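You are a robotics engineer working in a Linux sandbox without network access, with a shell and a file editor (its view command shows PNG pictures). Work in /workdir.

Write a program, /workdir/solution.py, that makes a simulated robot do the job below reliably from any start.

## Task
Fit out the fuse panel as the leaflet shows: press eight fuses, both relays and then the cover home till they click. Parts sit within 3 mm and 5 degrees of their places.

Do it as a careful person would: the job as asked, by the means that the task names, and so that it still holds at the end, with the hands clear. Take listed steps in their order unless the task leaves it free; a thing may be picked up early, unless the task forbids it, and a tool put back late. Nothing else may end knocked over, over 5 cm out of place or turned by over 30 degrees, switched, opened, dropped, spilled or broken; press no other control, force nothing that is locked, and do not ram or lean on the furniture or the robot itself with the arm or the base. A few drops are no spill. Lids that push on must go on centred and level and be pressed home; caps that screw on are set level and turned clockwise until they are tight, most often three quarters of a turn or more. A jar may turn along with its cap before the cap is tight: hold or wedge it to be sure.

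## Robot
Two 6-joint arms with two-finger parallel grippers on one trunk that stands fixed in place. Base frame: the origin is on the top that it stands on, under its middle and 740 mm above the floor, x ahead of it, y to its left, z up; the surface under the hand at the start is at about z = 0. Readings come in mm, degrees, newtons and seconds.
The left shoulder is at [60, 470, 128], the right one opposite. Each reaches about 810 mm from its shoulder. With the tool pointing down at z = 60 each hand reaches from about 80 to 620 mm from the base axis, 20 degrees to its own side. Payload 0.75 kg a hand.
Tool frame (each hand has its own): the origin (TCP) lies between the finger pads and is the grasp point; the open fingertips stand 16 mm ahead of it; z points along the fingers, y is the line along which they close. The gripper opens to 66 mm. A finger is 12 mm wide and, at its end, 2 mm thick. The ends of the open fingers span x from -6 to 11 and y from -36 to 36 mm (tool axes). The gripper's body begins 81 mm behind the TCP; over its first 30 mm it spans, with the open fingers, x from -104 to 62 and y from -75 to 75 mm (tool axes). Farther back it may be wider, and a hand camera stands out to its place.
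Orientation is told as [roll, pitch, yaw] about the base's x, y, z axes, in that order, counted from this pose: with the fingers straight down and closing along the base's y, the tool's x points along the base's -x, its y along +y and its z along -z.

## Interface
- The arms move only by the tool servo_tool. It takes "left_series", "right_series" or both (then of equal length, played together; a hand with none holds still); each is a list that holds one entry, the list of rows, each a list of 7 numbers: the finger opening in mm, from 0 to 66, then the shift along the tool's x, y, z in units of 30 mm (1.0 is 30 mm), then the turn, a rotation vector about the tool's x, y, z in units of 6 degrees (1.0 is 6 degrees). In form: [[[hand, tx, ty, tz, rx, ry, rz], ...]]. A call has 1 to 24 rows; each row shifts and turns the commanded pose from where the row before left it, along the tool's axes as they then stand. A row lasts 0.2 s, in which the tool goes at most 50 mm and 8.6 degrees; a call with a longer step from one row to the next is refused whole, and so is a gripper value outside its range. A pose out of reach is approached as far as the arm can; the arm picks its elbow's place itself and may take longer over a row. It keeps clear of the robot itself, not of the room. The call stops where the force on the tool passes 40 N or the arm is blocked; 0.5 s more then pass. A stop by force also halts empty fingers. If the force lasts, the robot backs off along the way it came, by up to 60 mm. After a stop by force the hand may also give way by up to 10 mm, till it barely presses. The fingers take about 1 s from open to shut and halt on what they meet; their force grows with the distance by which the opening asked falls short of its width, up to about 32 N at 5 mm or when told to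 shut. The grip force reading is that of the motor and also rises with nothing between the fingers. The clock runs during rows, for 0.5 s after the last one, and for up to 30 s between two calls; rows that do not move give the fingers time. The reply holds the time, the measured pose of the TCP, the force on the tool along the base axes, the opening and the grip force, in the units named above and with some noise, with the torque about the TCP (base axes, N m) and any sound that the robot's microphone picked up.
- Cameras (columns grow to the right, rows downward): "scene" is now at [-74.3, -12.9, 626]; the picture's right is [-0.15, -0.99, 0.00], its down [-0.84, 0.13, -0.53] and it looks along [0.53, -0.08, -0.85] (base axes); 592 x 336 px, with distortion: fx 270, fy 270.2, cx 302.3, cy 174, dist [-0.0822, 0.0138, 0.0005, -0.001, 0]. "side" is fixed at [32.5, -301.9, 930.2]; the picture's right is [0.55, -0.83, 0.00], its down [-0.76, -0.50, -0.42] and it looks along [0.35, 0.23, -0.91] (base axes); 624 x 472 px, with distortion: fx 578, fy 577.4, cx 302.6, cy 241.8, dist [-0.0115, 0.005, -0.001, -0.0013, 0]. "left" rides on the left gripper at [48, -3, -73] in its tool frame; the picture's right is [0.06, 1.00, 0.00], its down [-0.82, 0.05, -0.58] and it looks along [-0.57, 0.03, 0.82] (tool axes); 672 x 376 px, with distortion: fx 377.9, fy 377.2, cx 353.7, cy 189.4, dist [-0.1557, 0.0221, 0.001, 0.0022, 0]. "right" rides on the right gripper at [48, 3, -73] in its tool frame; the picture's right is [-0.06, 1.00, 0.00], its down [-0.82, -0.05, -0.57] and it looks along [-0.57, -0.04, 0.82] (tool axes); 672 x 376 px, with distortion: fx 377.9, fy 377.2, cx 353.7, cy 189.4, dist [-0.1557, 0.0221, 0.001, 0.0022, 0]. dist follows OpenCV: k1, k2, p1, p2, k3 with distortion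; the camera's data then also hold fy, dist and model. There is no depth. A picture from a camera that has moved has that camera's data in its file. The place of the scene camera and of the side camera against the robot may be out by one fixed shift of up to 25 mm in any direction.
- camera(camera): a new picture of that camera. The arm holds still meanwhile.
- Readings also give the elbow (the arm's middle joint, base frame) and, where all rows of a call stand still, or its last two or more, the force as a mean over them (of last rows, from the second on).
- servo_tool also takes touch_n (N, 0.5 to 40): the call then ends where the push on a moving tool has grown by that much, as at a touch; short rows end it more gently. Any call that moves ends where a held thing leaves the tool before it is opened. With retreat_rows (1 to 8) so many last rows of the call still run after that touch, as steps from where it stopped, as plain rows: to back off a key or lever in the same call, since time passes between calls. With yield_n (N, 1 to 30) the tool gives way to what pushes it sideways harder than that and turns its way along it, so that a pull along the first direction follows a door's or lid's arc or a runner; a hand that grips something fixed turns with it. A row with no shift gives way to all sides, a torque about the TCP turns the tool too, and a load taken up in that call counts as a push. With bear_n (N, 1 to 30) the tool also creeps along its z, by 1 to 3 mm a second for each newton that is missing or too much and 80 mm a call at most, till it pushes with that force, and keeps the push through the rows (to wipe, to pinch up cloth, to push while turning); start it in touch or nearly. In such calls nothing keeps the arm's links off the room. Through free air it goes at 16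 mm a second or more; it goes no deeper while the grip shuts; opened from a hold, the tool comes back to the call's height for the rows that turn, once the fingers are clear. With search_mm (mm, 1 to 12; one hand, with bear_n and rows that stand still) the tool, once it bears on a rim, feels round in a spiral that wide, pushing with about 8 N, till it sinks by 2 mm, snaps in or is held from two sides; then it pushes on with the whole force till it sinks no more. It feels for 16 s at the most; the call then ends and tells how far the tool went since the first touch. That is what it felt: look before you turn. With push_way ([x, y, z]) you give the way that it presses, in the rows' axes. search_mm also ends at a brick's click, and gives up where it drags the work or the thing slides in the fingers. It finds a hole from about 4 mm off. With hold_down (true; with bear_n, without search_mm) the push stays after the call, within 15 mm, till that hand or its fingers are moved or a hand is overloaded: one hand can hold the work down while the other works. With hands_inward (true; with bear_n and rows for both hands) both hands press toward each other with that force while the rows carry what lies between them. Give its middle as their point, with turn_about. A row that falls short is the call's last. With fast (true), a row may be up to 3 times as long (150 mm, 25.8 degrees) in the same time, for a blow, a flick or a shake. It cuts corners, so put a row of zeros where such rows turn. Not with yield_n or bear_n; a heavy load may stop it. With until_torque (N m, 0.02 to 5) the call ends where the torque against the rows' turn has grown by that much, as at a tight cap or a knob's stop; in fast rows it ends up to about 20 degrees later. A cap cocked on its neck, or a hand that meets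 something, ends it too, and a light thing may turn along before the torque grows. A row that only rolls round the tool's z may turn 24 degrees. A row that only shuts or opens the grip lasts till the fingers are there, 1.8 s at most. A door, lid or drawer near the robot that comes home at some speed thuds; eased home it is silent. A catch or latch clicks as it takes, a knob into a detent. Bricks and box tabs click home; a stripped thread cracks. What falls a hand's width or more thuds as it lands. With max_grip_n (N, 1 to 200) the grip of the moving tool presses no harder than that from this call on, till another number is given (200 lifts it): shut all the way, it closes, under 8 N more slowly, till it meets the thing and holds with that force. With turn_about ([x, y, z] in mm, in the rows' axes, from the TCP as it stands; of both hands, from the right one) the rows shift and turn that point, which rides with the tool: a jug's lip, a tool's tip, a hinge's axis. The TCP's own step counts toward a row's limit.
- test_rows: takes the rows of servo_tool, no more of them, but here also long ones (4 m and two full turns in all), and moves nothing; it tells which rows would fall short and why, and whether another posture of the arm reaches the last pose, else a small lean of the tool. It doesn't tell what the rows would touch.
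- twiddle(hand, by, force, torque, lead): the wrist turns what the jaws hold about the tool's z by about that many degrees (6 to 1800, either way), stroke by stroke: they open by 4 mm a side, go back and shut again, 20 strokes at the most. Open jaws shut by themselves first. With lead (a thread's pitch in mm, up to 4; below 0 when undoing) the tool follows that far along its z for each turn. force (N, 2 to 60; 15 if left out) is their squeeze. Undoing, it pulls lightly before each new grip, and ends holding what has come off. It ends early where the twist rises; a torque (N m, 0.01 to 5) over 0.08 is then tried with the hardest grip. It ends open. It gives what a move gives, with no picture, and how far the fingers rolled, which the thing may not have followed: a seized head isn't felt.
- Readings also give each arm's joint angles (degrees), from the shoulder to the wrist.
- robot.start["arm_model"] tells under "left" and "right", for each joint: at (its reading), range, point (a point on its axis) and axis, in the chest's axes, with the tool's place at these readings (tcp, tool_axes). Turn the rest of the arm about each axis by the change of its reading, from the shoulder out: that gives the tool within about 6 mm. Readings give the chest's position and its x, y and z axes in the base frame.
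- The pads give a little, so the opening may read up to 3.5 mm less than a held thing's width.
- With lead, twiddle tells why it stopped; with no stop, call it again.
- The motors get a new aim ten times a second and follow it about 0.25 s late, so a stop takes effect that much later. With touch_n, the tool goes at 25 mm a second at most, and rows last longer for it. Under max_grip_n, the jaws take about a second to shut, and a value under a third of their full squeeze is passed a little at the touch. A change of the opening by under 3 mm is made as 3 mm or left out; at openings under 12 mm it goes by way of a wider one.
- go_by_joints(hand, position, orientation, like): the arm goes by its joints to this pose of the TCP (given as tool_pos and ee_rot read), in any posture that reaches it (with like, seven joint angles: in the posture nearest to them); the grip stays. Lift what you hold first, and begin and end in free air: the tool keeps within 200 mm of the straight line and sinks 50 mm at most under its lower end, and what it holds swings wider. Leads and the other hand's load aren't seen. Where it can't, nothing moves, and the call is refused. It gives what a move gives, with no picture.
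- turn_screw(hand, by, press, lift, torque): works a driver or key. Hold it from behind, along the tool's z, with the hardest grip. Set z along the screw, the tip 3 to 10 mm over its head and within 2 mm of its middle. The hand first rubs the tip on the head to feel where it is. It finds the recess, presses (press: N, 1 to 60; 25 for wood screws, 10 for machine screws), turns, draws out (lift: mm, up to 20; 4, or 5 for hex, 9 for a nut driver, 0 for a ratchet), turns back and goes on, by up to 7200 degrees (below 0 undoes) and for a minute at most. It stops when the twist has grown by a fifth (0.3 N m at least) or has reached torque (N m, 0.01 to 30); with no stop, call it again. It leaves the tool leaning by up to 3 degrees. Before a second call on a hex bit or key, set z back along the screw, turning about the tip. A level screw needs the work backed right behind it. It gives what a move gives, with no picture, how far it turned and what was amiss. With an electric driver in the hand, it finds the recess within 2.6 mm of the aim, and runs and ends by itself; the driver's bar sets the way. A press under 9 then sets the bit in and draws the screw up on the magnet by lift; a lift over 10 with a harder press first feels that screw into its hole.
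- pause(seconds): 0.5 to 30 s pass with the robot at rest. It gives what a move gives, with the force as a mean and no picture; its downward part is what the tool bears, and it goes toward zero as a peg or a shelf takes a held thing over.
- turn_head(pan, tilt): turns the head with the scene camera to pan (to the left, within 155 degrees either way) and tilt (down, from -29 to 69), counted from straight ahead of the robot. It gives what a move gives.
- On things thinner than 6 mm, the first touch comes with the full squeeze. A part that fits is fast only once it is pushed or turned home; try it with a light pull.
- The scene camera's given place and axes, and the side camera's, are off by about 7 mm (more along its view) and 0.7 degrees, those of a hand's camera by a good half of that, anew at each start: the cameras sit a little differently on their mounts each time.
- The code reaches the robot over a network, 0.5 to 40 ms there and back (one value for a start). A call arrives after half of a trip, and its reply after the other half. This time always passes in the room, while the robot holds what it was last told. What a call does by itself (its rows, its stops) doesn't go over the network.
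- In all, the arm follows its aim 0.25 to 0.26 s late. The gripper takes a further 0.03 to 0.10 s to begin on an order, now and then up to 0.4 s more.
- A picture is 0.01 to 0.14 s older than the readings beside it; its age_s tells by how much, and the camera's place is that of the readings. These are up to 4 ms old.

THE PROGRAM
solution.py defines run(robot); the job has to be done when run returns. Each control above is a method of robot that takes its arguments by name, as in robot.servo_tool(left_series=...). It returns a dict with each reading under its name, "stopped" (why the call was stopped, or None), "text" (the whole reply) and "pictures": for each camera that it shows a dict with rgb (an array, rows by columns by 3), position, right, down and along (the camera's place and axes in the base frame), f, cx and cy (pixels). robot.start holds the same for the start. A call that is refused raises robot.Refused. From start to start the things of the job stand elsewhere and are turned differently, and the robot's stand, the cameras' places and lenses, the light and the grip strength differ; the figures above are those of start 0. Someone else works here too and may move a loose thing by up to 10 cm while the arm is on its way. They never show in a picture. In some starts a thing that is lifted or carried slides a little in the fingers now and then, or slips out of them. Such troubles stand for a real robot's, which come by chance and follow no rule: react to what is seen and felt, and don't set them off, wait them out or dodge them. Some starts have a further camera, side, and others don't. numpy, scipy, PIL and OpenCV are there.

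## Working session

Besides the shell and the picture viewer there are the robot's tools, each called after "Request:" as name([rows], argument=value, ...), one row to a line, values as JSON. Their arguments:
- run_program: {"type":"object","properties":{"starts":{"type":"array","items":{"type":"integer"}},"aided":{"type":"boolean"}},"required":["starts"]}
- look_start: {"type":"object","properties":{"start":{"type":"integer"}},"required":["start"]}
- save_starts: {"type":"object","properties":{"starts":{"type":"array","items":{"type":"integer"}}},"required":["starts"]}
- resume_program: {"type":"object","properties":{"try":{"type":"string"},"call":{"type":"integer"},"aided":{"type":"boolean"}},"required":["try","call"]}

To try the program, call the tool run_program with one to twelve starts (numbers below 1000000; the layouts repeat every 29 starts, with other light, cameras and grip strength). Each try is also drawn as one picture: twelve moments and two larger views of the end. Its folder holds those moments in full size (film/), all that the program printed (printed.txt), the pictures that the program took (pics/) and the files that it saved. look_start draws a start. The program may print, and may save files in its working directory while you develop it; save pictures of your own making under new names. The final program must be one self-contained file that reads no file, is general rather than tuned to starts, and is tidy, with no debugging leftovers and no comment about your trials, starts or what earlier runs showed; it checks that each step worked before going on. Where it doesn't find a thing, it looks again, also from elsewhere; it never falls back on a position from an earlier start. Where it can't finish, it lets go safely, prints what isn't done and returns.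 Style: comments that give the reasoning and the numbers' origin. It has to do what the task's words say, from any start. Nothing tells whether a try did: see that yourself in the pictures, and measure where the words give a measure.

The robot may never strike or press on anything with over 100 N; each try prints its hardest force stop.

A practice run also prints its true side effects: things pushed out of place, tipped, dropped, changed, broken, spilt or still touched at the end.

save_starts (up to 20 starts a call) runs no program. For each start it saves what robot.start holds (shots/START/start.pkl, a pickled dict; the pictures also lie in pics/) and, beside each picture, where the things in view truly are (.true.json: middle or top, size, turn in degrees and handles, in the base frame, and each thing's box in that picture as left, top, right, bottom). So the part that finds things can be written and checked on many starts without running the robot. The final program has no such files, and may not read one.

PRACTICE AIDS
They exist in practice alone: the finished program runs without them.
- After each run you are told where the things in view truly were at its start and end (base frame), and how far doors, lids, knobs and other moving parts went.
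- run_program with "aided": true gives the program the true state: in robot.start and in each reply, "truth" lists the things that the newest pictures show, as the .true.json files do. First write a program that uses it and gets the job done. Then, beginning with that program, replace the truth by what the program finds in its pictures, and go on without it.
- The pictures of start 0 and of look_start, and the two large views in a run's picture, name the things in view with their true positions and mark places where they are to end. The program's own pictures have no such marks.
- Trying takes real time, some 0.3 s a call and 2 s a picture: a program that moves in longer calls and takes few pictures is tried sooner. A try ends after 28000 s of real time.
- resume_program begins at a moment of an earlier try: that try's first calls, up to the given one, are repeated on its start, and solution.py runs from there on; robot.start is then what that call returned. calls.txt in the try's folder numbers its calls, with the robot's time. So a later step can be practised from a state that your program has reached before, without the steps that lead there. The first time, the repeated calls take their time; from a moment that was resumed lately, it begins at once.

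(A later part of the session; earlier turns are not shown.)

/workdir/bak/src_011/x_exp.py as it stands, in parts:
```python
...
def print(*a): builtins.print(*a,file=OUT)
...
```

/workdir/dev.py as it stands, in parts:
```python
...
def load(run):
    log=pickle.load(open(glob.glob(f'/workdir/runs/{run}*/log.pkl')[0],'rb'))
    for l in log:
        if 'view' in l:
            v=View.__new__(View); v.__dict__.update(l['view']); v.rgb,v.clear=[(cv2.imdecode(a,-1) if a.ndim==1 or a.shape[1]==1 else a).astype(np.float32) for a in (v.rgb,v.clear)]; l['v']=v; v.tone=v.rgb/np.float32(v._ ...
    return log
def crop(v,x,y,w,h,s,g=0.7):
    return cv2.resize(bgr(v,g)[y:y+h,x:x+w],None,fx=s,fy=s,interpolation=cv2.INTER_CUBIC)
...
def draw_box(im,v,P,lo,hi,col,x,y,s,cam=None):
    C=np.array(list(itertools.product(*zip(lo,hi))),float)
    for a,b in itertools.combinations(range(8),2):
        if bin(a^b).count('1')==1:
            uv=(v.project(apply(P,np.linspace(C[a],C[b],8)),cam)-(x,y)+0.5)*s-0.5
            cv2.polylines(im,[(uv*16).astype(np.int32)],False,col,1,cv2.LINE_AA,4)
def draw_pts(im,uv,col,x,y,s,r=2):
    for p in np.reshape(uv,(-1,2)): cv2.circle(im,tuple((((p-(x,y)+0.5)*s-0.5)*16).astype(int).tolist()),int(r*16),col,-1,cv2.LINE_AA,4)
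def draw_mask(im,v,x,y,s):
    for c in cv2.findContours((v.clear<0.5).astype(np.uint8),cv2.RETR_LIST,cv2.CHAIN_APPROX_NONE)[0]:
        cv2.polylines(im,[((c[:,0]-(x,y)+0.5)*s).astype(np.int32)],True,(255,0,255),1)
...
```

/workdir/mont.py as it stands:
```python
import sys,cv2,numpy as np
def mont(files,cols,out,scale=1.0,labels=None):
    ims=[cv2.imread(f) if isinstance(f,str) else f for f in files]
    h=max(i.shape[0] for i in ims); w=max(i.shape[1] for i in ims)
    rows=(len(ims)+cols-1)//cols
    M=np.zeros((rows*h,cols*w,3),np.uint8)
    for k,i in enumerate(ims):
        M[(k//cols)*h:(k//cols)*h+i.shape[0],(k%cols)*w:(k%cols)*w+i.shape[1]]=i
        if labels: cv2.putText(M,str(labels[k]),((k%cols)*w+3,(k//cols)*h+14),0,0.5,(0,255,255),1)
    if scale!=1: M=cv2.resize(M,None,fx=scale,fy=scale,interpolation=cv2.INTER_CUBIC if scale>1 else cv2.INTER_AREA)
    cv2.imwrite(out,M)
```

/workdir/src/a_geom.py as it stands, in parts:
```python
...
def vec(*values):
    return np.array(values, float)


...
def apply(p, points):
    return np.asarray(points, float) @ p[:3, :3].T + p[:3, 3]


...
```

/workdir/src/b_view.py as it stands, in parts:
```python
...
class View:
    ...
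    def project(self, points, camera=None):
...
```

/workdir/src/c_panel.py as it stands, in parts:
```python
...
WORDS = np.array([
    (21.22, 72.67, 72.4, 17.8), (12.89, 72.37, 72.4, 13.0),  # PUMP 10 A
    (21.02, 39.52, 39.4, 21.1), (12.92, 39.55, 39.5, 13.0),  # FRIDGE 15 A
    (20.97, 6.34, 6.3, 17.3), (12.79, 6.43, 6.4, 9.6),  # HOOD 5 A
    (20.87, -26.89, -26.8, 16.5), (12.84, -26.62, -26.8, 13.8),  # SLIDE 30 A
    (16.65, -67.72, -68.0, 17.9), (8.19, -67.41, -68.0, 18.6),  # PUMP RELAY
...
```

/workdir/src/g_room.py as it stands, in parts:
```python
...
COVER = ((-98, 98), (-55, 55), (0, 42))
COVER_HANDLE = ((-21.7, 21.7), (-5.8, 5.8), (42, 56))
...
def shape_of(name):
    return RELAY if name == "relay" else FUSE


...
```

Request:
run_program(starts=[2,13,7,12], aided=true)

```text
start 2: the program crashed; ended at 882 s after 673 calls; force stops 0; side effects: none; picture: runs/016_start2/film.png
truly, at the start (base frame, mm): red blade fuse middle [453.0, -386.0, 3.0], turned -159.0 degrees; blue blade fuse middle [179.0, -230.0, 3.0], turned 2.0 degrees; orange blade fuse middle [481.0, -15.0, 3.0], turned -98.0 degrees; green blade fuse middle [505.0, -215.0, 3.0], turned -141.0 degrees; brown blade fuse middle [406.0, -385.0, 3.0], turned 39.0 degrees; yellow blade fuse middle [235.0, -49.0, 3.0], turned -126.0 degrees; red blade fuse middle [182.0, -114.0, 3.0], turned 172.0 degrees; blue blade fuse middle [490.0, -165.0, 3.0], turned -169.0 degrees; relay middle [480.0, -109.0, 8.0], turned -129.0 degrees; relay middle [124.0, -68.0, 8.0], turned 63.0 degrees; clear panel cover middle [277.0, 150.0, 28.0], turned -1.0 degrees; purple blade fuse middle [335.0, -239.0, 18.0], turned -90.0 degrees; white blade fuse middle [263.0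, -281.0, 18.0], turned -90.0 degrees; fuse holder middle [355.0, -260.0, 9.0], turned -90.0 degrees; brass crank nut middle [410.0, 290.0, 16.0], turned -90.0 degrees; leaflet middle [629.0, -60.0, 133.0], turned -90.0 degrees
truly, at the end (base frame, mm): red blade fuse middle [338.0, -54.0, 40.0], turned 90.0 degrees; blue blade fuse middle [338.0, -87.0, 40.0], turned 90.0 degrees; orange blade fuse middle [385.0, -54.0, 41.0], turned 90.0 degrees; green blade fuse middle [385.0, -87.0, 41.0], turned 90.0 degrees; brown blade fuse middle [338.0, 12.0, 40.0], turned 90.0 degrees; yellow blade fuse middle [338.0, -21.0, 41.0], turned 90.0 degrees; red blade fuse middle [385.0, 12.0, 41.0], turned 90.0 degrees; blue blade fuse middle [385.0, -21.0, 40.0], turned 90.0 degrees; relay middle [480.0, -109.0, 8.0], turned -129.0 degrees; relay middle [124.0, -68.0, 8.0], turned 63.0 degrees; clear panel cover middle [277.0, 150.0, 28.0], turned -1.0 degrees; food mill bowl middle [377.0, 565.0, 66.0], turned -90.0 degrees; white blade fuse middle [263.0, -281.0, 18.0], turned -90.0 degrees; purple blade fuse middle [335.0, -239.0, 18.0], turned -90.0 degrees; mill paddle middle [325.0, 325.0, 62.0], turned -90.0 degrees; bearing sleeve middle [410.0, 360.0, 32.0], turned -90.0 degrees
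Setback: the part is no longer there
Traceback (most recent call last):
  File "solution.py", line 1803, in run
    try: _run(robot)
         ~~~~^^^^^^^
  File "solution.py", line 1775, in run
    job.persist(job.fill, *socket)
    ~~~~~~~~~~~^^^^^^^^^^^^^^^^^^^
  File "solution.py", line 1762, in persist
    return step(*args)
  File "solution.py", line 1736, in fill
    grip = take(arm, room, part, grip)
  File "solution.py", line 1490, in take
    come_down_on(arm, room, part, grip, part.shape.take_gap, 22)
    ~~~~~~~~~~~~^^^^^^^^^^^^^^^^^^^^^^^^^^^^^^^^^^^^^^^^^^^^^^^^
  File "solution.py", line 1430, in come_down_on
    if not refit(part, arm.look(), np.eye(3), LYING):
           ~~~~~^^^^^^^^^^^^^^^^^^^^^^^^^^^^^^^^^^^^
  File "solution.py", line 1417, in refit
    layers = layers_of(part.name, view, label=sight @ part.pose[:3, 0] > 0.7 * norm(sight))
  File "solution.py", line 973, in layers_of
    return [(view, 1.1 - grey, 0.05, RELAY.solids)] + [(view, grey, 0.05, RELAY_LABEL)] * label
                                                      ~~~~~~~~~~~~~~~~~~~~~~~~~~~~~~~~~~^~~~~~~
TypeError: can't multiply sequence by non-int of type 'numpy.bool'

start 13: the program crashed; ended at 849 s after 661 calls; force stops 0; side effects: pn fuse4 is still touched; picture: runs/016_start13/film.png
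truly, at the start (base frame, mm): red blade fuse middle [498.0, -354.0, 3.0], turned -118.0 degrees; blue blade fuse middle [249.0, -246.0, 3.0], turned -167.0 degrees; orange blade fuse middle [433.0, -275.0, 8.0], turned 89.0 degrees; green blade fuse middle [456.0, -437.0, 3.0], turned 2.0 degrees; brown blade fuse middle [358.0, 7.0, 3.0], turned -13.0 degrees; yellow blade fuse middle [465.0, -185.0, 3.0], turned -64.0 degrees; red blade fuse middle [500.0, -306.0, 3.0], turned 147.0 degrees; blue blade fuse middle [503.0, -201.0, 3.0], turned -8.0 degrees; relay middle [498.0, -261.0, 8.0], turned -160.0 degrees; relay middle [455.0, -122.0, 8.0], turned 74.0 degrees; clear panel cover middle [206.0, 35.0, 28.0], turned -146.0 degrees; mill paddle middle [325.0, 225.0, 62.0], turned -90.0 degrees; purple blade fuse middle [335.0, -339.0, 18.0], turned -90.0 degrees; white blade fuse middle [263.0, -381.0, 18.0], turned -90.0 degrees; brass crank nut middle [410.0, 190.0, 16.0], turned -90.0 degrees; fuse holder middle [355.0, -360.0, 9.0], turned -90.0 degrees
truly, at the end (base frame, mm): red blade fuse middle [385.0, -88.0, 40.0], turned 90.0 degrees; blue blade fuse middle [378.0, -123.0, 43.0], turned 89.0 degrees; orange blade fuse middle [385.0, -154.0, 40.0], turned 90.0 degrees; green blade fuse middle [385.0, -187.0, 40.0], turned 90.0 degrees; brown blade fuse middle [341.0, -89.0, 53.0], turned 89.0 degrees; yellow blade fuse middle [338.0, -121.0, 40.0], turned 90.0 degrees; red blade fuse middle [338.0, -154.0, 40.0], turned 90.0 degrees; blue blade fuse middle [332.0, -191.0, 43.0], turned 89.0 degrees; relay middle [498.0, -261.0, 8.0], turned -160.0 degrees; relay middle [455.0, -122.0, 8.0], turned 74.0 degrees; clear panel cover middle [206.0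, 35.0, 28.0], turned -146.0 degrees; food mill bowl middle [377.0, 465.0, 66.0], turned -90.0 degrees; purple blade fuse middle [335.0, -339.0, 18.0], turned -90.0 degrees; fuse holder middle [355.0, -360.0, 9.0], turned -90.0 degrees; brass crank nut middle [410.0, 190.0, 16.0], turned -90.0 degrees; white blade fuse middle [263.0, -381.0, 18.0], turned -90.0 degrees
Setback: the arm fell short
Traceback (most recent call last):
  File "solution.py", line 1762, in persist
    return step(*args)
  File "solution.py", line 1738, in fill
    clicked = insert(arm, room, part, grip, seat)
  File "solution.py", line 1545, in insert
    arm.sink(shifted(seat @ grip, Z * height))
    ~~~~~~~~^^^^^^^^^^^^^^^^^^^^^^^^^^^^^^^^^^
  File "solution.py", line 506, in sink
    self.steer(shifted(goal, Z * (miss[2] - drop)))
    ~~~~~~~~~~^^^^^^^^^^^^^^^^^^^^^^^^^^^^^^^^^^^^^
  File "solution.py", line 493, in steer
    self.play(np.linspace(self.aim + take_up, self.aim + take_up + want, count + 1)[1:])
    ~~~~~~~~~^^^^^^^^^^^^^^^^^^^^^^^^^^^^^^^^^^^^^^^^^^^^^^^^^^^^^^^^^^^^^^^^^^^^^^^^^^^
  File "solution.py", line 470, in play
    raise Setback(self.reply["stopped"] or "the arm fell short")
<run_path>.Setback: the arm fell short

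During handling of the above exception, another exception occurred:

Traceback (most recent call last):
  File "solution.py", line 1803, in run
    try: _run(robot)
         ~~~~^^^^^^^
  File "solution.py", line 1775, in run
    job.persist(job.fill, *socket)
    ~~~~~~~~~~~^^^^^^^^^^^^^^^^^^^
  File "solution.py", line 1768, in persist
    self.make_safe()
    ~~~~~~~~~~~~~~^^
  File "solution.py", line 1699, in make_safe
    arm.shift(Z * 45, gap=0 if arm.held is not None else max(arm.gap + 6, arm.gap_aim))
    ~~~~~~~~~^^^^^^^^^^^^^^^^^^^^^^^^^^^^^^^^^^^^^^^^^^^^^^^^^^^^^^^^^^^^^^^^^^^^^^^^^^
  File "solution.py", line 483, in shift
    self.play(self.line(aimed, shifted(aimed, by), pace), gap)
    ~~~~~~~~~^^^^^^^^^^^^^^^^^^^^^^^^^^^^^^^^^^^^^^^^^^^^^^^^^
  File "solution.py", line 470, in play
    raise Setback(self.reply["stopped"] or "the arm fell short")
<run_path>.Setback: the arm fell short

start 7: the program crashed; ended at 757 s after 586 calls; force stops 0; side effects: pn fuse4 is still touched; picture: runs/016_start7/film.png
truly, at the start (base frame, mm): red blade fuse middle [463.0, -244.0, 3.0], turned -133.0 degrees; blue blade fuse middle [271.0, 8.0, 3.0], turned -105.0 degrees; orange blade fuse middle [650.0, -319.0, 3.0], turned -42.0 degrees; green blade fuse middle [190.0, -141.0, 3.0], turned 44.0 degrees; brown blade fuse middle [235.0, -91.0, 3.0], turned 59.0 degrees; yellow blade fuse middle [439.0, -438.0, 3.0], turned 97.0 degrees; red blade fuse middle [233.0, -165.0, 3.0], turned 60.0 degrees; blue blade fuse middle [289.0, -406.0, 3.0], turned -94.0 degrees; relay middle [441.0, 37.0, 8.0], turned 8.0 degrees; relay middle [379.0, -429.0, 8.0], turned -127.0 degrees; clear panel cover middle [304.0, 91.0, 28.0], turned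 -177.0 degrees; purple blade fuse middle [335.0, -289.0, 18.0], turned -90.0 degrees; white blade fuse middle [263.0, -331.0, 18.0], turned -90.0 degrees; fuse holder middle [355.0, -310.0, 9.0], turned -90.0 degrees; brass crank nut middle [410.0, 240.0, 16.0], turned -90.0 degrees; mill paddle middle [325.0, 275.0, 62.0], turned -90.0 degrees
truly, at the end (base frame, mm): red blade fuse middle [385.0, -38.0, 40.0], turned 90.0 degrees; blue blade fuse middle [271.0, 8.0, 3.0], turned -105.0 degrees; orange blade fuse middle [385.0, -104.0, 40.0], turned 90.0 degrees; green blade fuse middle [385.0, -137.0, 40.0], turned 90.0 degrees; brown blade fuse middle [339.0, -40.0, 75.0], turned 90.0 degrees; yellow blade fuse middle [338.0, -71.0, 40.0], turned 90.0 degrees; red blade fuse middle [338.0, -104.0, 40.0], turned 90.0 degrees; blue blade fuse middle [385.0, -71.0, 40.0], turned 90.0 degrees; relay middle [441.0, 37.0, 8.0], turned 8.0 degrees; relay middle [379.0, -429.0, 8.0], turned -127.0 degrees; clear panel cover middle [304.0, 91.0, 28.0], turned -177.0 degrees; food mill bowl middle [377.0, 515.0, 66.0], turned -90.0 degrees; purple blade fuse middle [335.0, -289.0, 18.0], turned -90.0 degrees; leaflet middle [610.0, -67.0, 133.0], turned -85.0 degrees; fuse holder middle [355.0, -310.0, 9.0], turned -90.0 degrees; mill paddle middle [325.0, 275.0, 62.0], turned -90.0 degrees
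Setback: no way to pick the part up
Setback: no way to pick the part up
Setback: no way to pick the part up
Setback: no way to pick the part up
Setback: the part is no longer there
Setback: the arm fell short
Traceback (most recent call last):
  File "solution.py", line 1762, in persist
    return step(*args)
  File "solution.py", line 1738, in fill
    clicked = insert(arm, room, part, grip, seat)
  File "solution.py", line 1549, in insert
    arm.steer(shifted(seat @ grip, Z * height))
    ~~~~~~~~~^^^^^^^^^^^^^^^^^^^^^^^^^^^^^^^^^^
  File "solution.py", line 493, in steer
    self.play(np.linspace(self.aim + take_up, self.aim + take_up + want, count + 1)[1:])
    ~~~~~~~~~^^^^^^^^^^^^^^^^^^^^^^^^^^^^^^^^^^^^^^^^^^^^^^^^^^^^^^^^^^^^^^^^^^^^^^^^^^^
  File "solution.py", line 470, in play
    raise Setback(self.reply["stopped"] or "the arm fell short")
<run_path>.Setback: the arm fell short

During handling of the above exception, another exception occurred:

Traceback (most recent call last):
  File "solution.py", line 1803, in run
    try: _run(robot)
         ~~~~^^^^^^^
  File "solution.py", line 1775, in run
    job.persist(job.fill, *socket)
    ~~~~~~~~~~~^^^^^^^^^^^^^^^^^^^
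  File "solution.py", line 1768, in persist
    self.make_safe()
    ~~~~~~~~~~~~~~^^
  File "solution.py", line 1707, in make_safe
    lay_down(self.arms, arm, self.room, next(put for put in puts if self.room.allows(arm, put, gap, part)), gap)
                                        ~~~~^^^^^^^^^^^^^^^^^^^^^^^^^^^^^^^^^^^^^^^^^^^^^^^^^^^^^^^^^^^^^^
StopIteration

start 12: the program crashed; ended at 891 s after 639 calls; force stops 0; side effects: pn fuse4 is still touched; picture: runs/016_start12/film.png
truly, at the start (base frame, mm): red blade fuse middle [478.0, -106.0, 3.0], turned -23.0 degrees; blue blade fuse middle [604.0, -289.0, 3.0], turned 135.0 degrees; orange blade fuse middle [294.0, 68.0, 3.0], turned 178.0 degrees; green blade fuse middle [492.0, -234.0, 3.0], turned -47.0 degrees; brown blade fuse middle [184.0, -297.0, 3.0], turned 16.0 degrees; yellow blade fuse middle [393.0, 70.0, 9.0], turned 133.0 degrees; red blade fuse middle [218.0, -172.0, 3.0], turned 153.0 degrees; blue blade fuse middle [306.0, -202.0, 3.0], turned -179.0 degrees; relay middle [447.0, -172.0, 8.0], turned 33.0 degrees; relay middle [258.0, -101.0, 8.0], turned 121.0 degrees; clear panel cover middle [310.0, 177.0, 28.0], turned 177.0 degrees; purple blade fuse middle [335.0, -239.0, 18.0], turned -90.0 degrees; white blade fuse middle [263.0, -281.0, 18.0], turned -90.0 degrees; fuse holder middle [355.0, -260.0, 9.0], turned -90.0 degrees; leaflet middle [627.0, -33.0, 133.0], turned -92.0 degrees; brass crank nut middle [410.0, 290.0, 16.0], turned -90.0 degrees
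truly, at the end (base frame, mm): red blade fuse middle [385.0, 12.0, 41.0], turned 90.0 degrees; blue blade fuse middle [385.0, -21.0, 41.0], turned 90.0 degrees; orange blade fuse middle [385.0, -54.0, 40.0], turned 90.0 degrees; green blade fuse middle [385.0, -87.0, 40.0], turned 90.0 degrees; brown blade fuse middle [341.0, 11.0, 58.0], turned 91.0 degrees; yellow blade fuse middle [338.0, -21.0, 40.0], turned 90.0 degrees; red blade fuse middle [338.0, -54.0, 41.0], turned 90.0 degrees; blue blade fuse middle [338.0, -87.0, 40.0], turned 90.0 degrees; relay middle [447.0, -172.0, 8.0], turned 33.0 degrees; relay middle [258.0, -101.0, 8.0], turned 121.0 degrees; clear panel cover middle [310.0, 177.0, 28.0], turned 177.0 degrees; small pumpkin roll middle [265.0, -520.0, 37.0], turned -90.0 degrees; purple blade fuse middle [335.0, -239.0, 18.0], turned -90.0 degrees; sugared slate board middle [265.0, -520.0, 4.0], turned -90.0 degrees; fuse holder middle [355.0, -260.0, 9.0], turned -90.0 degrees; brass crank nut middle [410.0, 290.0, 16.0], turned -90.0 degrees
Setback: the arm fell short
Traceback (most recent call last):
  File "solution.py", line 1762, in persist
    return step(*args)
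  File "solution.py", line 1738, in fill
    clicked = insert(arm, room, part, grip, seat)
  File "solution.py", line 1545, in insert
    arm.sink(shifted(seat @ grip, Z * height))
    ~~~~~~~~^^^^^^^^^^^^^^^^^^^^^^^^^^^^^^^^^^
  File "solution.py", line 506, in sink
    self.steer(shifted(goal, Z * (miss[2] - drop)))
    ~~~~~~~~~~^^^^^^^^^^^^^^^^^^^^^^^^^^^^^^^^^^^^^
  File "solution.py", line 493, in steer
    self.play(np.linspace(self.aim + take_up, self.aim + take_up + want, count + 1)[1:])
    ~~~~~~~~~^^^^^^^^^^^^^^^^^^^^^^^^^^^^^^^^^^^^^^^^^^^^^^^^^^^^^^^^^^^^^^^^^^^^^^^^^^^
  File "solution.py", line 470, in play
    raise Setback(self.reply["stopped"] or "the arm fell short")
<run_path>.Setback: the arm fell short

During handling of the above exception, another exception occurred:

Traceback (most recent call last):
  File "solution.py", line 1803, in run
    try: _run(robot)
         ~~~~^^^^^^^
  File "solution.py", line 1775, in run
    job.persist(job.fill, *socket)
    ~~~~~~~~~~~^^^^^^^^^^^^^^^^^^^
  File "solution.py", line 1768, in persist
    self.make_safe()
    ~~~~~~~~~~~~~~^^
  File "solution.py", line 1699, in make_safe
    arm.shift(Z * 45, gap=0 if arm.held is not None else max(arm.gap + 6, arm.gap_aim))
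    ~~~~~~~~~^^^^^^^^^^^^^^^^^^^^^^^^^^^^^^^^^^^^^^^^^^^^^^^^^^^^^^^^^^^^^^^^^^^^^^^^^^
  File "solution.py", line 483, in shift
    self.play(self.line(aimed, shifted(aimed, by), pace), gap)
    ~~~~~~~~~^^^^^^^^^^^^^^^^^^^^^^^^^^^^^^^^^^^^^^^^^^^^^^^^^
  File "solution.py", line 470, in play
    raise Setback(self.reply["stopped"] or "the arm fell short")
<run_path>.Setback: the arm fell short
```

```bash
cd /workdir && grep -v "examine" runs/016_start13/out.txt | cut -c1-150 | sed -n '1,8p'; grep -v examine runs/016_start13/out.txt | awk '/take blue/{c++} c==1' | head -48 | cut -c1-140; grep -h "fell\|reach" runs/016_start*/calls.txt | head
```

```text
59 tips True [ 2.54 -0.8  14.62] res [0.33 0.43 0.58 0.26 0.4  0.29] [-0.17  0.32 -0.35  0.76  0.17 -1.03]
112 tips True [ 4.16 -0.49 14.57] res [0.4  0.76 0.19 0.44 0.31 0.19] [-0.21  0.24 -0.38  2.37  0.07 -2.36]
116 leaflet (array([175.39,  -1.4 ]), np.float64(-0.4050699555863464))
162 search [0. 0. 0.] 900 12
162 holder [  -0.7 -200. ]
169   cover [-150.08  195.39] 34.07952060719869 0.9583333333333334
288 fetch green [ 102.03 -279.75    2.46] right gap 31.1 lean 0 -> [-110.    10.     1.7]
294   refit pick [0.89] [ 0.12 -0.8   0.77 -0.03  0.09  1.81]
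420 take blue [-106.44  -82.52    2.46] right 45
430   refit take [0.97] [-1.01  1.12 -1.66  0.21 -0.08  1.25]
432   sunk [-1.11 -1.12 -0.98] [-2.8 -6.3  1.9]
432   refit t0 [0.76] [-0.84  1.79 -1.   -0.3  -0.04 -1.51]
434   gap 17.9
435   refit lift [0.88] [ 1.03 -0.11  0.92  0.05 -0.86 -0.14]
435   grip [4.34 0.   2.28] [5.3  0.1  2.67]
447   fix 0 [0. 0. 0. 0. 0. 0.]
447   refit ins [1.] [ 0.03  0.1  -0.15 -0.45 -0.66  0.01]
449   fix 0 [0. 0. 0. 0. 0. 0.]
449   refit ins [1.] [ 1.16  0.02  1.62  0.18 18.49 -0.26]
450   down 9.4 [ 3.14 -2.67] 7.3 [ 1.9  0.7 -5.1]
451   down 7.4 [-1.34  2.45] 8.9 [-4.6 -5.5 -1.7]
451   down 5.4 [-0.55  0.57] 8.0 [-3.4 -5.4  1.9]
452   press 3 [25.76 39.45 53.51] [-1.3  0.3  9.5] 17.9
453   press 6 [26.18 39.53 53.51] [ 0.1 -0.3 13.6] 17.9
454   press 9 [28.95 39.42 51.79] [ 2.   0.4 14.6] 17.9
454   press 12 [30.03 39.02 50.69] [ 2.  -0.1 16.9] 17.9
456   press 3 [29.34 38.28 50.23] [1.9 0.5 3.9] 17.9
457   press 6 [29.22 38.18 50.22] [ 2.6  1.4 10. ] 17.9
457   press 9 [29.24 38.17 50.13] [ 1.7  0.7 14.2] 17.9
458   press 12 [30.07 37.9  49.34] [ 4.3  3.6 17.4] 17.9
459   press 15 [30.68 37.69 47.24] [ 3.5  1.3 18.2] 17.9
460   press 18 [30.93 36.56 43.09] [ 3.7  0.7 19.5] 17.9
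460   press 21 [30.82 36.54 43.08] [ 3.9  1.3 24.9] 17.9
461   press 24 [30.82 36.64 43.08] [ 3.8  1.8 32.2] 17.9
464   refit up [0.37] [ 0.43 -1.58 -1.9  -0.04  0.   -0.42]
473   fix 3 [-0.5  -0.09 -1.27  0.05 -0.11 -0.15]
475   press 3 [29.83 39.34 46.4 ] [-2.6 -2.4  4.1] 0.0
476   press 6 [29.92 39.34 46.3 ] [-4.  -5.2  9.4] 0.0
477   press 9 [30.01 39.37 46.21] [-3.8 -3.9 14.6] 0.0
478   press 12 [30.1  39.44 46.21] [-5.5 -5.8 17.9] 0.0
478   press 15 [30.1  39.44 46.21] [-2.9 -4.1 23.3] 0.0
479   press 18 [30.33 39.53 46.1 ] [-3.2 -3.8 29.9] 0.0
480   press 21 [30.34 39.63 46.1 ] [-6.8 -7.7 32.6] 0.0
482 RESULT blue 30.0 39 False False
482 fetch red [ 140.23 -191.95    2.46] right gap 31.1 lean 0 -> [-110.    10.     1.7]
488   refit pick [0.77] [ 0.66  0.05  0.14  0.14 -0.05  1.74]
491   sunk [ 0.13  0.24 -0.26] [ 1.6 -0.7  5.4]
492   gap 17.9
524 take red [-110.27    8.47    2.46] right 45
530   refit take [0.97] [ 0.48 -0.49 -1.16  0.   -0.15  0.37]
531   sunk [ 0.17 -0.44  0.25] [-0.2  0.5  1.8]
531   refit t0 [1.] [ 0.2   0.38 -1.41  0.34 -0.09 -0.17]
532   gap 17.9
534   refit lift [1.] [ 1.11 -0.03  0.81  0.03 -0.73 -0.07]
534   grip [4.34 0.   2.28] [4.14 0.03 3.93]
541   fix 3 [ 0.07  0.11  0.05  0.25  0.   -0.31]
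```

```bash
cd /workdir && cat > dg.py <<'E'
import sys,re,glob
def nums(s): return [float(x) for x in re.findall(r'-?\d+\.?\d*(?:e-?\d+)?',s)]
for run in sys.argv[1:]:
  for d in sorted(glob.glob('runs/%s*'%run)):
    print('==',d); cur=''
    def flush():
        global cur
        if cur: print(cur[:260]); cur=''
    last=None
    for l in open(d+'/out.txt'):
        t,_,r=l.strip().partition(' '); r=r.strip(); w=r.split(' ')[0]
        if last and w!=last[0]: cur+=last[1]; last=None
        if w=='fetch': cur+=' F%s%s'%(r.split(']')[1].split()[0][0],'' if 'lean 0' in r else '(l%s)'%r.split('lean ')[1].split()[0])
        elif w=='take': cur=t+' '+r.split()[1][:3]+cur+' T%s%s'%(r.split()[-2][0],r.split()[-1])
        elif w=='sunk': n=nums(r); cur+=' s%.1f/%.1f'%((n[0]**2+n[1]**2)**.5,n[2]) if (n[0]**2+n[1]**2)**.5>1.2 or abs(n[2])>1 else ''
        elif w=='grip' and 'None' not in r: n=nums(r); cur+=' g%+.1f,%+.1f'%(n[3]-n[0],n[5]-n[2])
        elif w=='fix': n=nums(r); cur+=' w%d:%.1f'%(n[0],(n[1]**2+n[2]**2)**.5)
        elif w=='refit':
            n=nums(r.split(']')[-2]); s=max(nums(r.split('[')[1])); tag=r.split()[1]
            if tag!='up' and (s<0.6 or (tag in('ins','lift') and (abs(n[4])>3 or abs(n[0])>1.5 or abs(n[2])>1.5))): cur+=' !%s(%.2f %.1f %.1f p%.0f)'%(tag,s,n[0],n[2],n[4])
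        elif w=='down' and len(nums(r))==7: n=nums(r); cur+='' if last else ' d[%.1f,%.1f]'%(n[1],n[2]); last=(w,'>[%.1f,%.1f]%.1f'%tuple(n[1:4]))
        elif w=='press': n=nums(r); last=(w,' p%d/%.0fN'%(n[0],n[6]))
        elif w=='heard': last=None if not last else last; cur+='' if 'snap' in r or 'click' in r else ' HEARD:'+r[6:40]
        elif w=='RESULT': cur+=' OK' if r.endswith('True True') else ' '+r; flush()
        elif w in('SETBACK','STOPPED','MISSED','search','cover','END','leaflet') and not (w=='leaflet' and 'None' not in r): 
            if w=='MISSED': cur+=' MISSED'
            else: flush(); print(t,r[:150])
    flush()
E
python3 dg.py 016
```

```text
== runs/016_start12
173 search [0. 0. 0.] 900 15
187 cover [-42.51 238.58] 176.54335103971462 0.9603174603174603
388 gre Fr s0.5/-1.0 Fr s0.6/-1.4 Tr45 s1.3/-0.7 g-1.1,-0.4 w2:1.1 w0:0.0 d[0.0,0.2]>[0.6,1.0]5.8 p3/14N p6/16N OK
468 ora Fl Tr45 g-0.9,+0.8 w0:0.0 w0:0.0 d[0.4,-0.1]>[0.3,1.2]6.3 p6/16N p9/17N OK
551 blu Fr(l30) Tr45 s0.6/-1.1 g+0.7,+0.0 w0:0.0 w0:0.0 d[0.1,0.1]>[0.5,0.9]6.3 p6/16N p9/19N OK
603 red Fr Tr45 g-0.3,+0.8 w0:0.0 !ins(1.00 0.9 -1.6 p-0) w0:0.0 d[-0.6,-0.4]>[-0.9,2.2]6.6 p6/15N p9/19N OK
662 blu Fr s1.2/-0.9 Tr45 g-0.4,+0.3 w11:0.6 w11:0.3 d[0.1,0.1]>[1.5,1.5]4.8 p6/16N p9/19N OK
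716 red Fr Tr45 !lift(0.97 1.6 1.0 p-0) g+0.5,+1.7 w12:0.5 !ins(1.00 0.9 -1.7 p-1) w11:0.1 d[-0.7,-0.7]>[-0.2,1.6]6.5 p6/14N p9/19N OK
792 yel Fl(l-30) s1.6/0.7 Tr45 s0.6/-1.0 g-0.0,+0.7 w9:0.2 !ins(1.00 0.8 -1.6 p-1) w9:0.3 d[-0.5,-0.3]>[-0.2,1.8]6.1 p6/14N p9/16N OK
861 bro Fr(l15) Tl45 g-0.1,+0.3 w8:0.9 !ins(0.90 0.7 -3.7 p-16)
890 SETBACK Setback('the arm fell short')
891 END cpu 64
== runs/016_start13
162 search [0. 0. 0.] 900 12
169 cover [-150.08  195.39] 34.07952060719869 0.9583333333333334
316 gre Fr Tr45 g-0.1,+0.7 w4:0.7 w0:0.0 d[0.5,0.5]>[1.1,0.8]4.0 p6/16N p9/20N OK
387 ora Fr s1.1/1.2 Tr45 !lift(0.95 1.6 0.0 p0) g+1.2,+1.0 w3:0.7 w0:0.0 d[0.0,0.2]>[0.1,0.1]6.0 p6/14N p9/16N OK
420 blu Tr45 s1.6/-1.0 g+1.0,+0.4 w0:0.0 w0:0.0 !ins(1.00 1.2 1.6 p18) d[3.1,-2.7]>[-0.6,0.6]8.0 p24/32N w3:0.5 p21/33N RESULT blue 30.0 39 False False
524 red Fr Tr45 g-0.2,+1.7 w3:0.1 w3:0.1 d[-0.5,-0.4]>[1.2,2.1]5.7 p9/21N p12/22N OK
590 blu Fr(l15) Tr45 g+0.7,+0.5 w9:0.7 w9:0.3 !ins(1.00 1.1 1.8 p19) d[3.0,-2.9]>[1.3,2.1]6.4 p24/33N w3:0.7 p27/36N RESULT blue -17.0 -27 False False
684 red Fr(l15) Tr45 s1.1/-1.1 g+0.0,+0.3 w10:0.7 w10:0.3 d[0.6,-0.7]>[0.7,1.2]4.0 p6/14N p9/15N OK
764 yel Fr Tr45 s0.7/-1.3 !lift(1.00 1.9 1.0 p-0) g-0.1,+0.8 w10:0.7 w9:0.4 d[0.2,0.5]>[0.4,1.8]4.0 p6/16N p9/17N OK
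821 bro Fr s2.6/-1.0 Tr45 g+0.2,-0.4 w7:0.6 !ins(0.90 -0.2 -2.1 p-15)
849 SETBACK Setback('the arm fell short')
849 END cpu 51
== runs/016_start2
175 search [0. 0. 0.] 900 16
183 cover [-77.12 209.04] 179.41132882829103 0.9887640449438202
344 gre Fr(l-15) Tr45 !lift(0.90 1.5 0.5 p0) g+0.7,+0.6 w2:0.4 w0:0.0 d[-0.2,-0.1]>[0.2,1.4]6.1 p9/16N p12/24N OK
416 ora Fr(l-15) Tr45 g+0.5,+1.2 w3:0.4 w0:0.0 d[0.4,-0.5]>[0.6,0.3]6.1 p6/16N p9/20N OK
490 blu Fr Tr45 g+0.3,-0.0 w3:0.7 w0:0.0 d[1.2,-2.7]>[1.3,1.1]4.9 p6/17N p9/19N OK
522 red Tr45 s0.8/-1.1 g+1.1,-0.3 w0:0.0 w0:0.0 d[0.6,-1.4]>[0.3,0.6]5.4 p6/14N p9/18N OK
591 blu Fr Tr45 g+0.6,+0.9 w8:0.3 w9:0.2 d[0.6,-0.7]>[0.3,1.6]4.9 p18/32N w0:0.0 p3/15N p6/18N RESULT blue -17.0 -27 False True
678 red Fr Tr45 g-0.2,-0.3 w10:0.6 w11:0.4 d[-0.3,-0.1]>[0.3,1.7]5.3 p6/15N p9/17N OK
 Fr !pick(0.00 0.0 0.0 p0)
716 SETBACK Missing('the part is no longer there')
729 search [-122.05   12.7     2.46] 130 3
782 yel Fr s0.3/-1.4 Tr45 g+0.6,+0.7 w9:0.6 w8:0.4 d[-0.2,0.3]>[0.2,1.3]4.6 p6/17N p9/20N OK
844 bro Fr Tr48 s0.8/-1.1 !lift(1.00 1.7 0.5 p-0) g+0.1,+0.5 w8:0.8 w5:0.3 d[0.8,0.5]>[0.1,1.3]4.8 p3/12N p6/13N OK
876 rel Tr45
882 END cpu 59
== runs/016_start7
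157 search [0. 0. 0.] 900 12
164 cover [-48.06 201.44] 2.6418879550095085 0.9912280701754386
317 gre Fr Tr45 g+0.6,+0.3 w3:1.3 w0:0.0 d[0.4,0.1]>[0.7,1.0]7.4 p6/15N p9/20N OK
344 ora Tr45 g-0.3,-0.4 w3:1.0 w0:0.0 d[-0.0,-0.5]>[0.7,1.1]5.0 p6/16N p9/21N OK
414 blu Fr Tr45 !lift(0.85 1.8 -1.9 p0) g+2.2,-0.2 w0:0.0 w0:0.0 d[-0.9,1.2]>[0.6,0.5]6.2 p18/34N w0:0.0 p3/16N RESULT blue 30.0 39 False True
495 red Fr(l-15) Tr45 g+0.1,-0.1 w0:0.0 w0:0.0 d[0.2,-0.1]>[0.2,0.0]5.5 p6/16N p9/20N OK
524 SETBACK Setback('no way to pick the part up')
530 SETBACK Setback('no way to pick the part up')
536 SETBACK Setback('no way to pick the part up')
542 SETBACK Setback('no way to pick the part up')
575 red Fr Tr45 g-0.5,-0.9 w9:1.2 w9:0.5 d[-0.2,-0.7]>[-0.1,1.2]4.1 p3/14N p6/18N OK
 Fr !pick(0.00 0.0 0.0 p0)
622 SETBACK Missing('the part is no longer there')
631 search [  87.39 -329.33    2.46] 130 2
670 yel Fr Tr45 g+0.2,-0.6 w8:1.3 w8:0.1 d[-0.2,0.2]>[0.7,1.4]6.6 p6/17N p9/20N OK
726 bro Fr Tr45 g-0.2,-0.1 w7:1.3 w6:0.3 !ins(0.75 -0.0 -3.0 p-17)
755 SETBACK Setback('the arm fell short')
757 END cpu 66
```

```bash
cd /workdir && cat > show.py <<'E'
from dev import *
# show.py run t0 t1 [zoom] : pictures between two times, with the fitted part drawn in
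run,t0,t1=sys.argv[1],float(sys.argv[2]),float(sys.argv[3]); z=float(sys.argv[4]) if len(sys.argv)>4 else 0; tags=sys.argv[5:]
ims=[]
for l in load(run):
    if l['kind']=='pic' and t0<=l['t']<=t1 and (not tags or l['tag'] in tags):
        v=l['v']; v.pose=l.get('fitted',v.pose); x,y,w,h,s=0,0,672,376,0.66
        if z:
            c=v.project(apply(l['part'],(6,0,0))) if 'part' in l else vec(336,150); w=h=int(330/z); x,y=np.clip(c-w/2,0,(672-w,376-h)).astype(int); s=z
        im=crop(v,x,y,w,h,s,0.7)
        if 'part' in l: draw_box(im,v,l['part'],*shape_of(l['name']).body.T,(0,255,255),x,y,s)
        if 'cover' in l: draw_box(im,v,l['cover'],*np.array(COVER).T,(0,255,255),x,y,s); draw_box(im,v,l['cover'],*np.array(COVER_HANDLE).T,(0,255,255),x,y,s)
        if l['tag'] in('ins','poke','fit') and not z: draw_mask(im,v,x,y,s); draw_pts(im,v.project(np.c_[WORDS[:,:2],np.full(20,40)]),(0,0,255),x,y,s,1.5)
        cv2.putText(im,'%s %.0f %s'%(l['tag'],l['t'],l['side'][0]),(3,12),0,.45,(0,255,0)); ims.append(im)
mont(ims[:16 if z else 12],4 if z else 3,'v/a.png')
E
rm -f v/a.png; python3 show.py 016_start13 425 480
```

```text
(no output)
```

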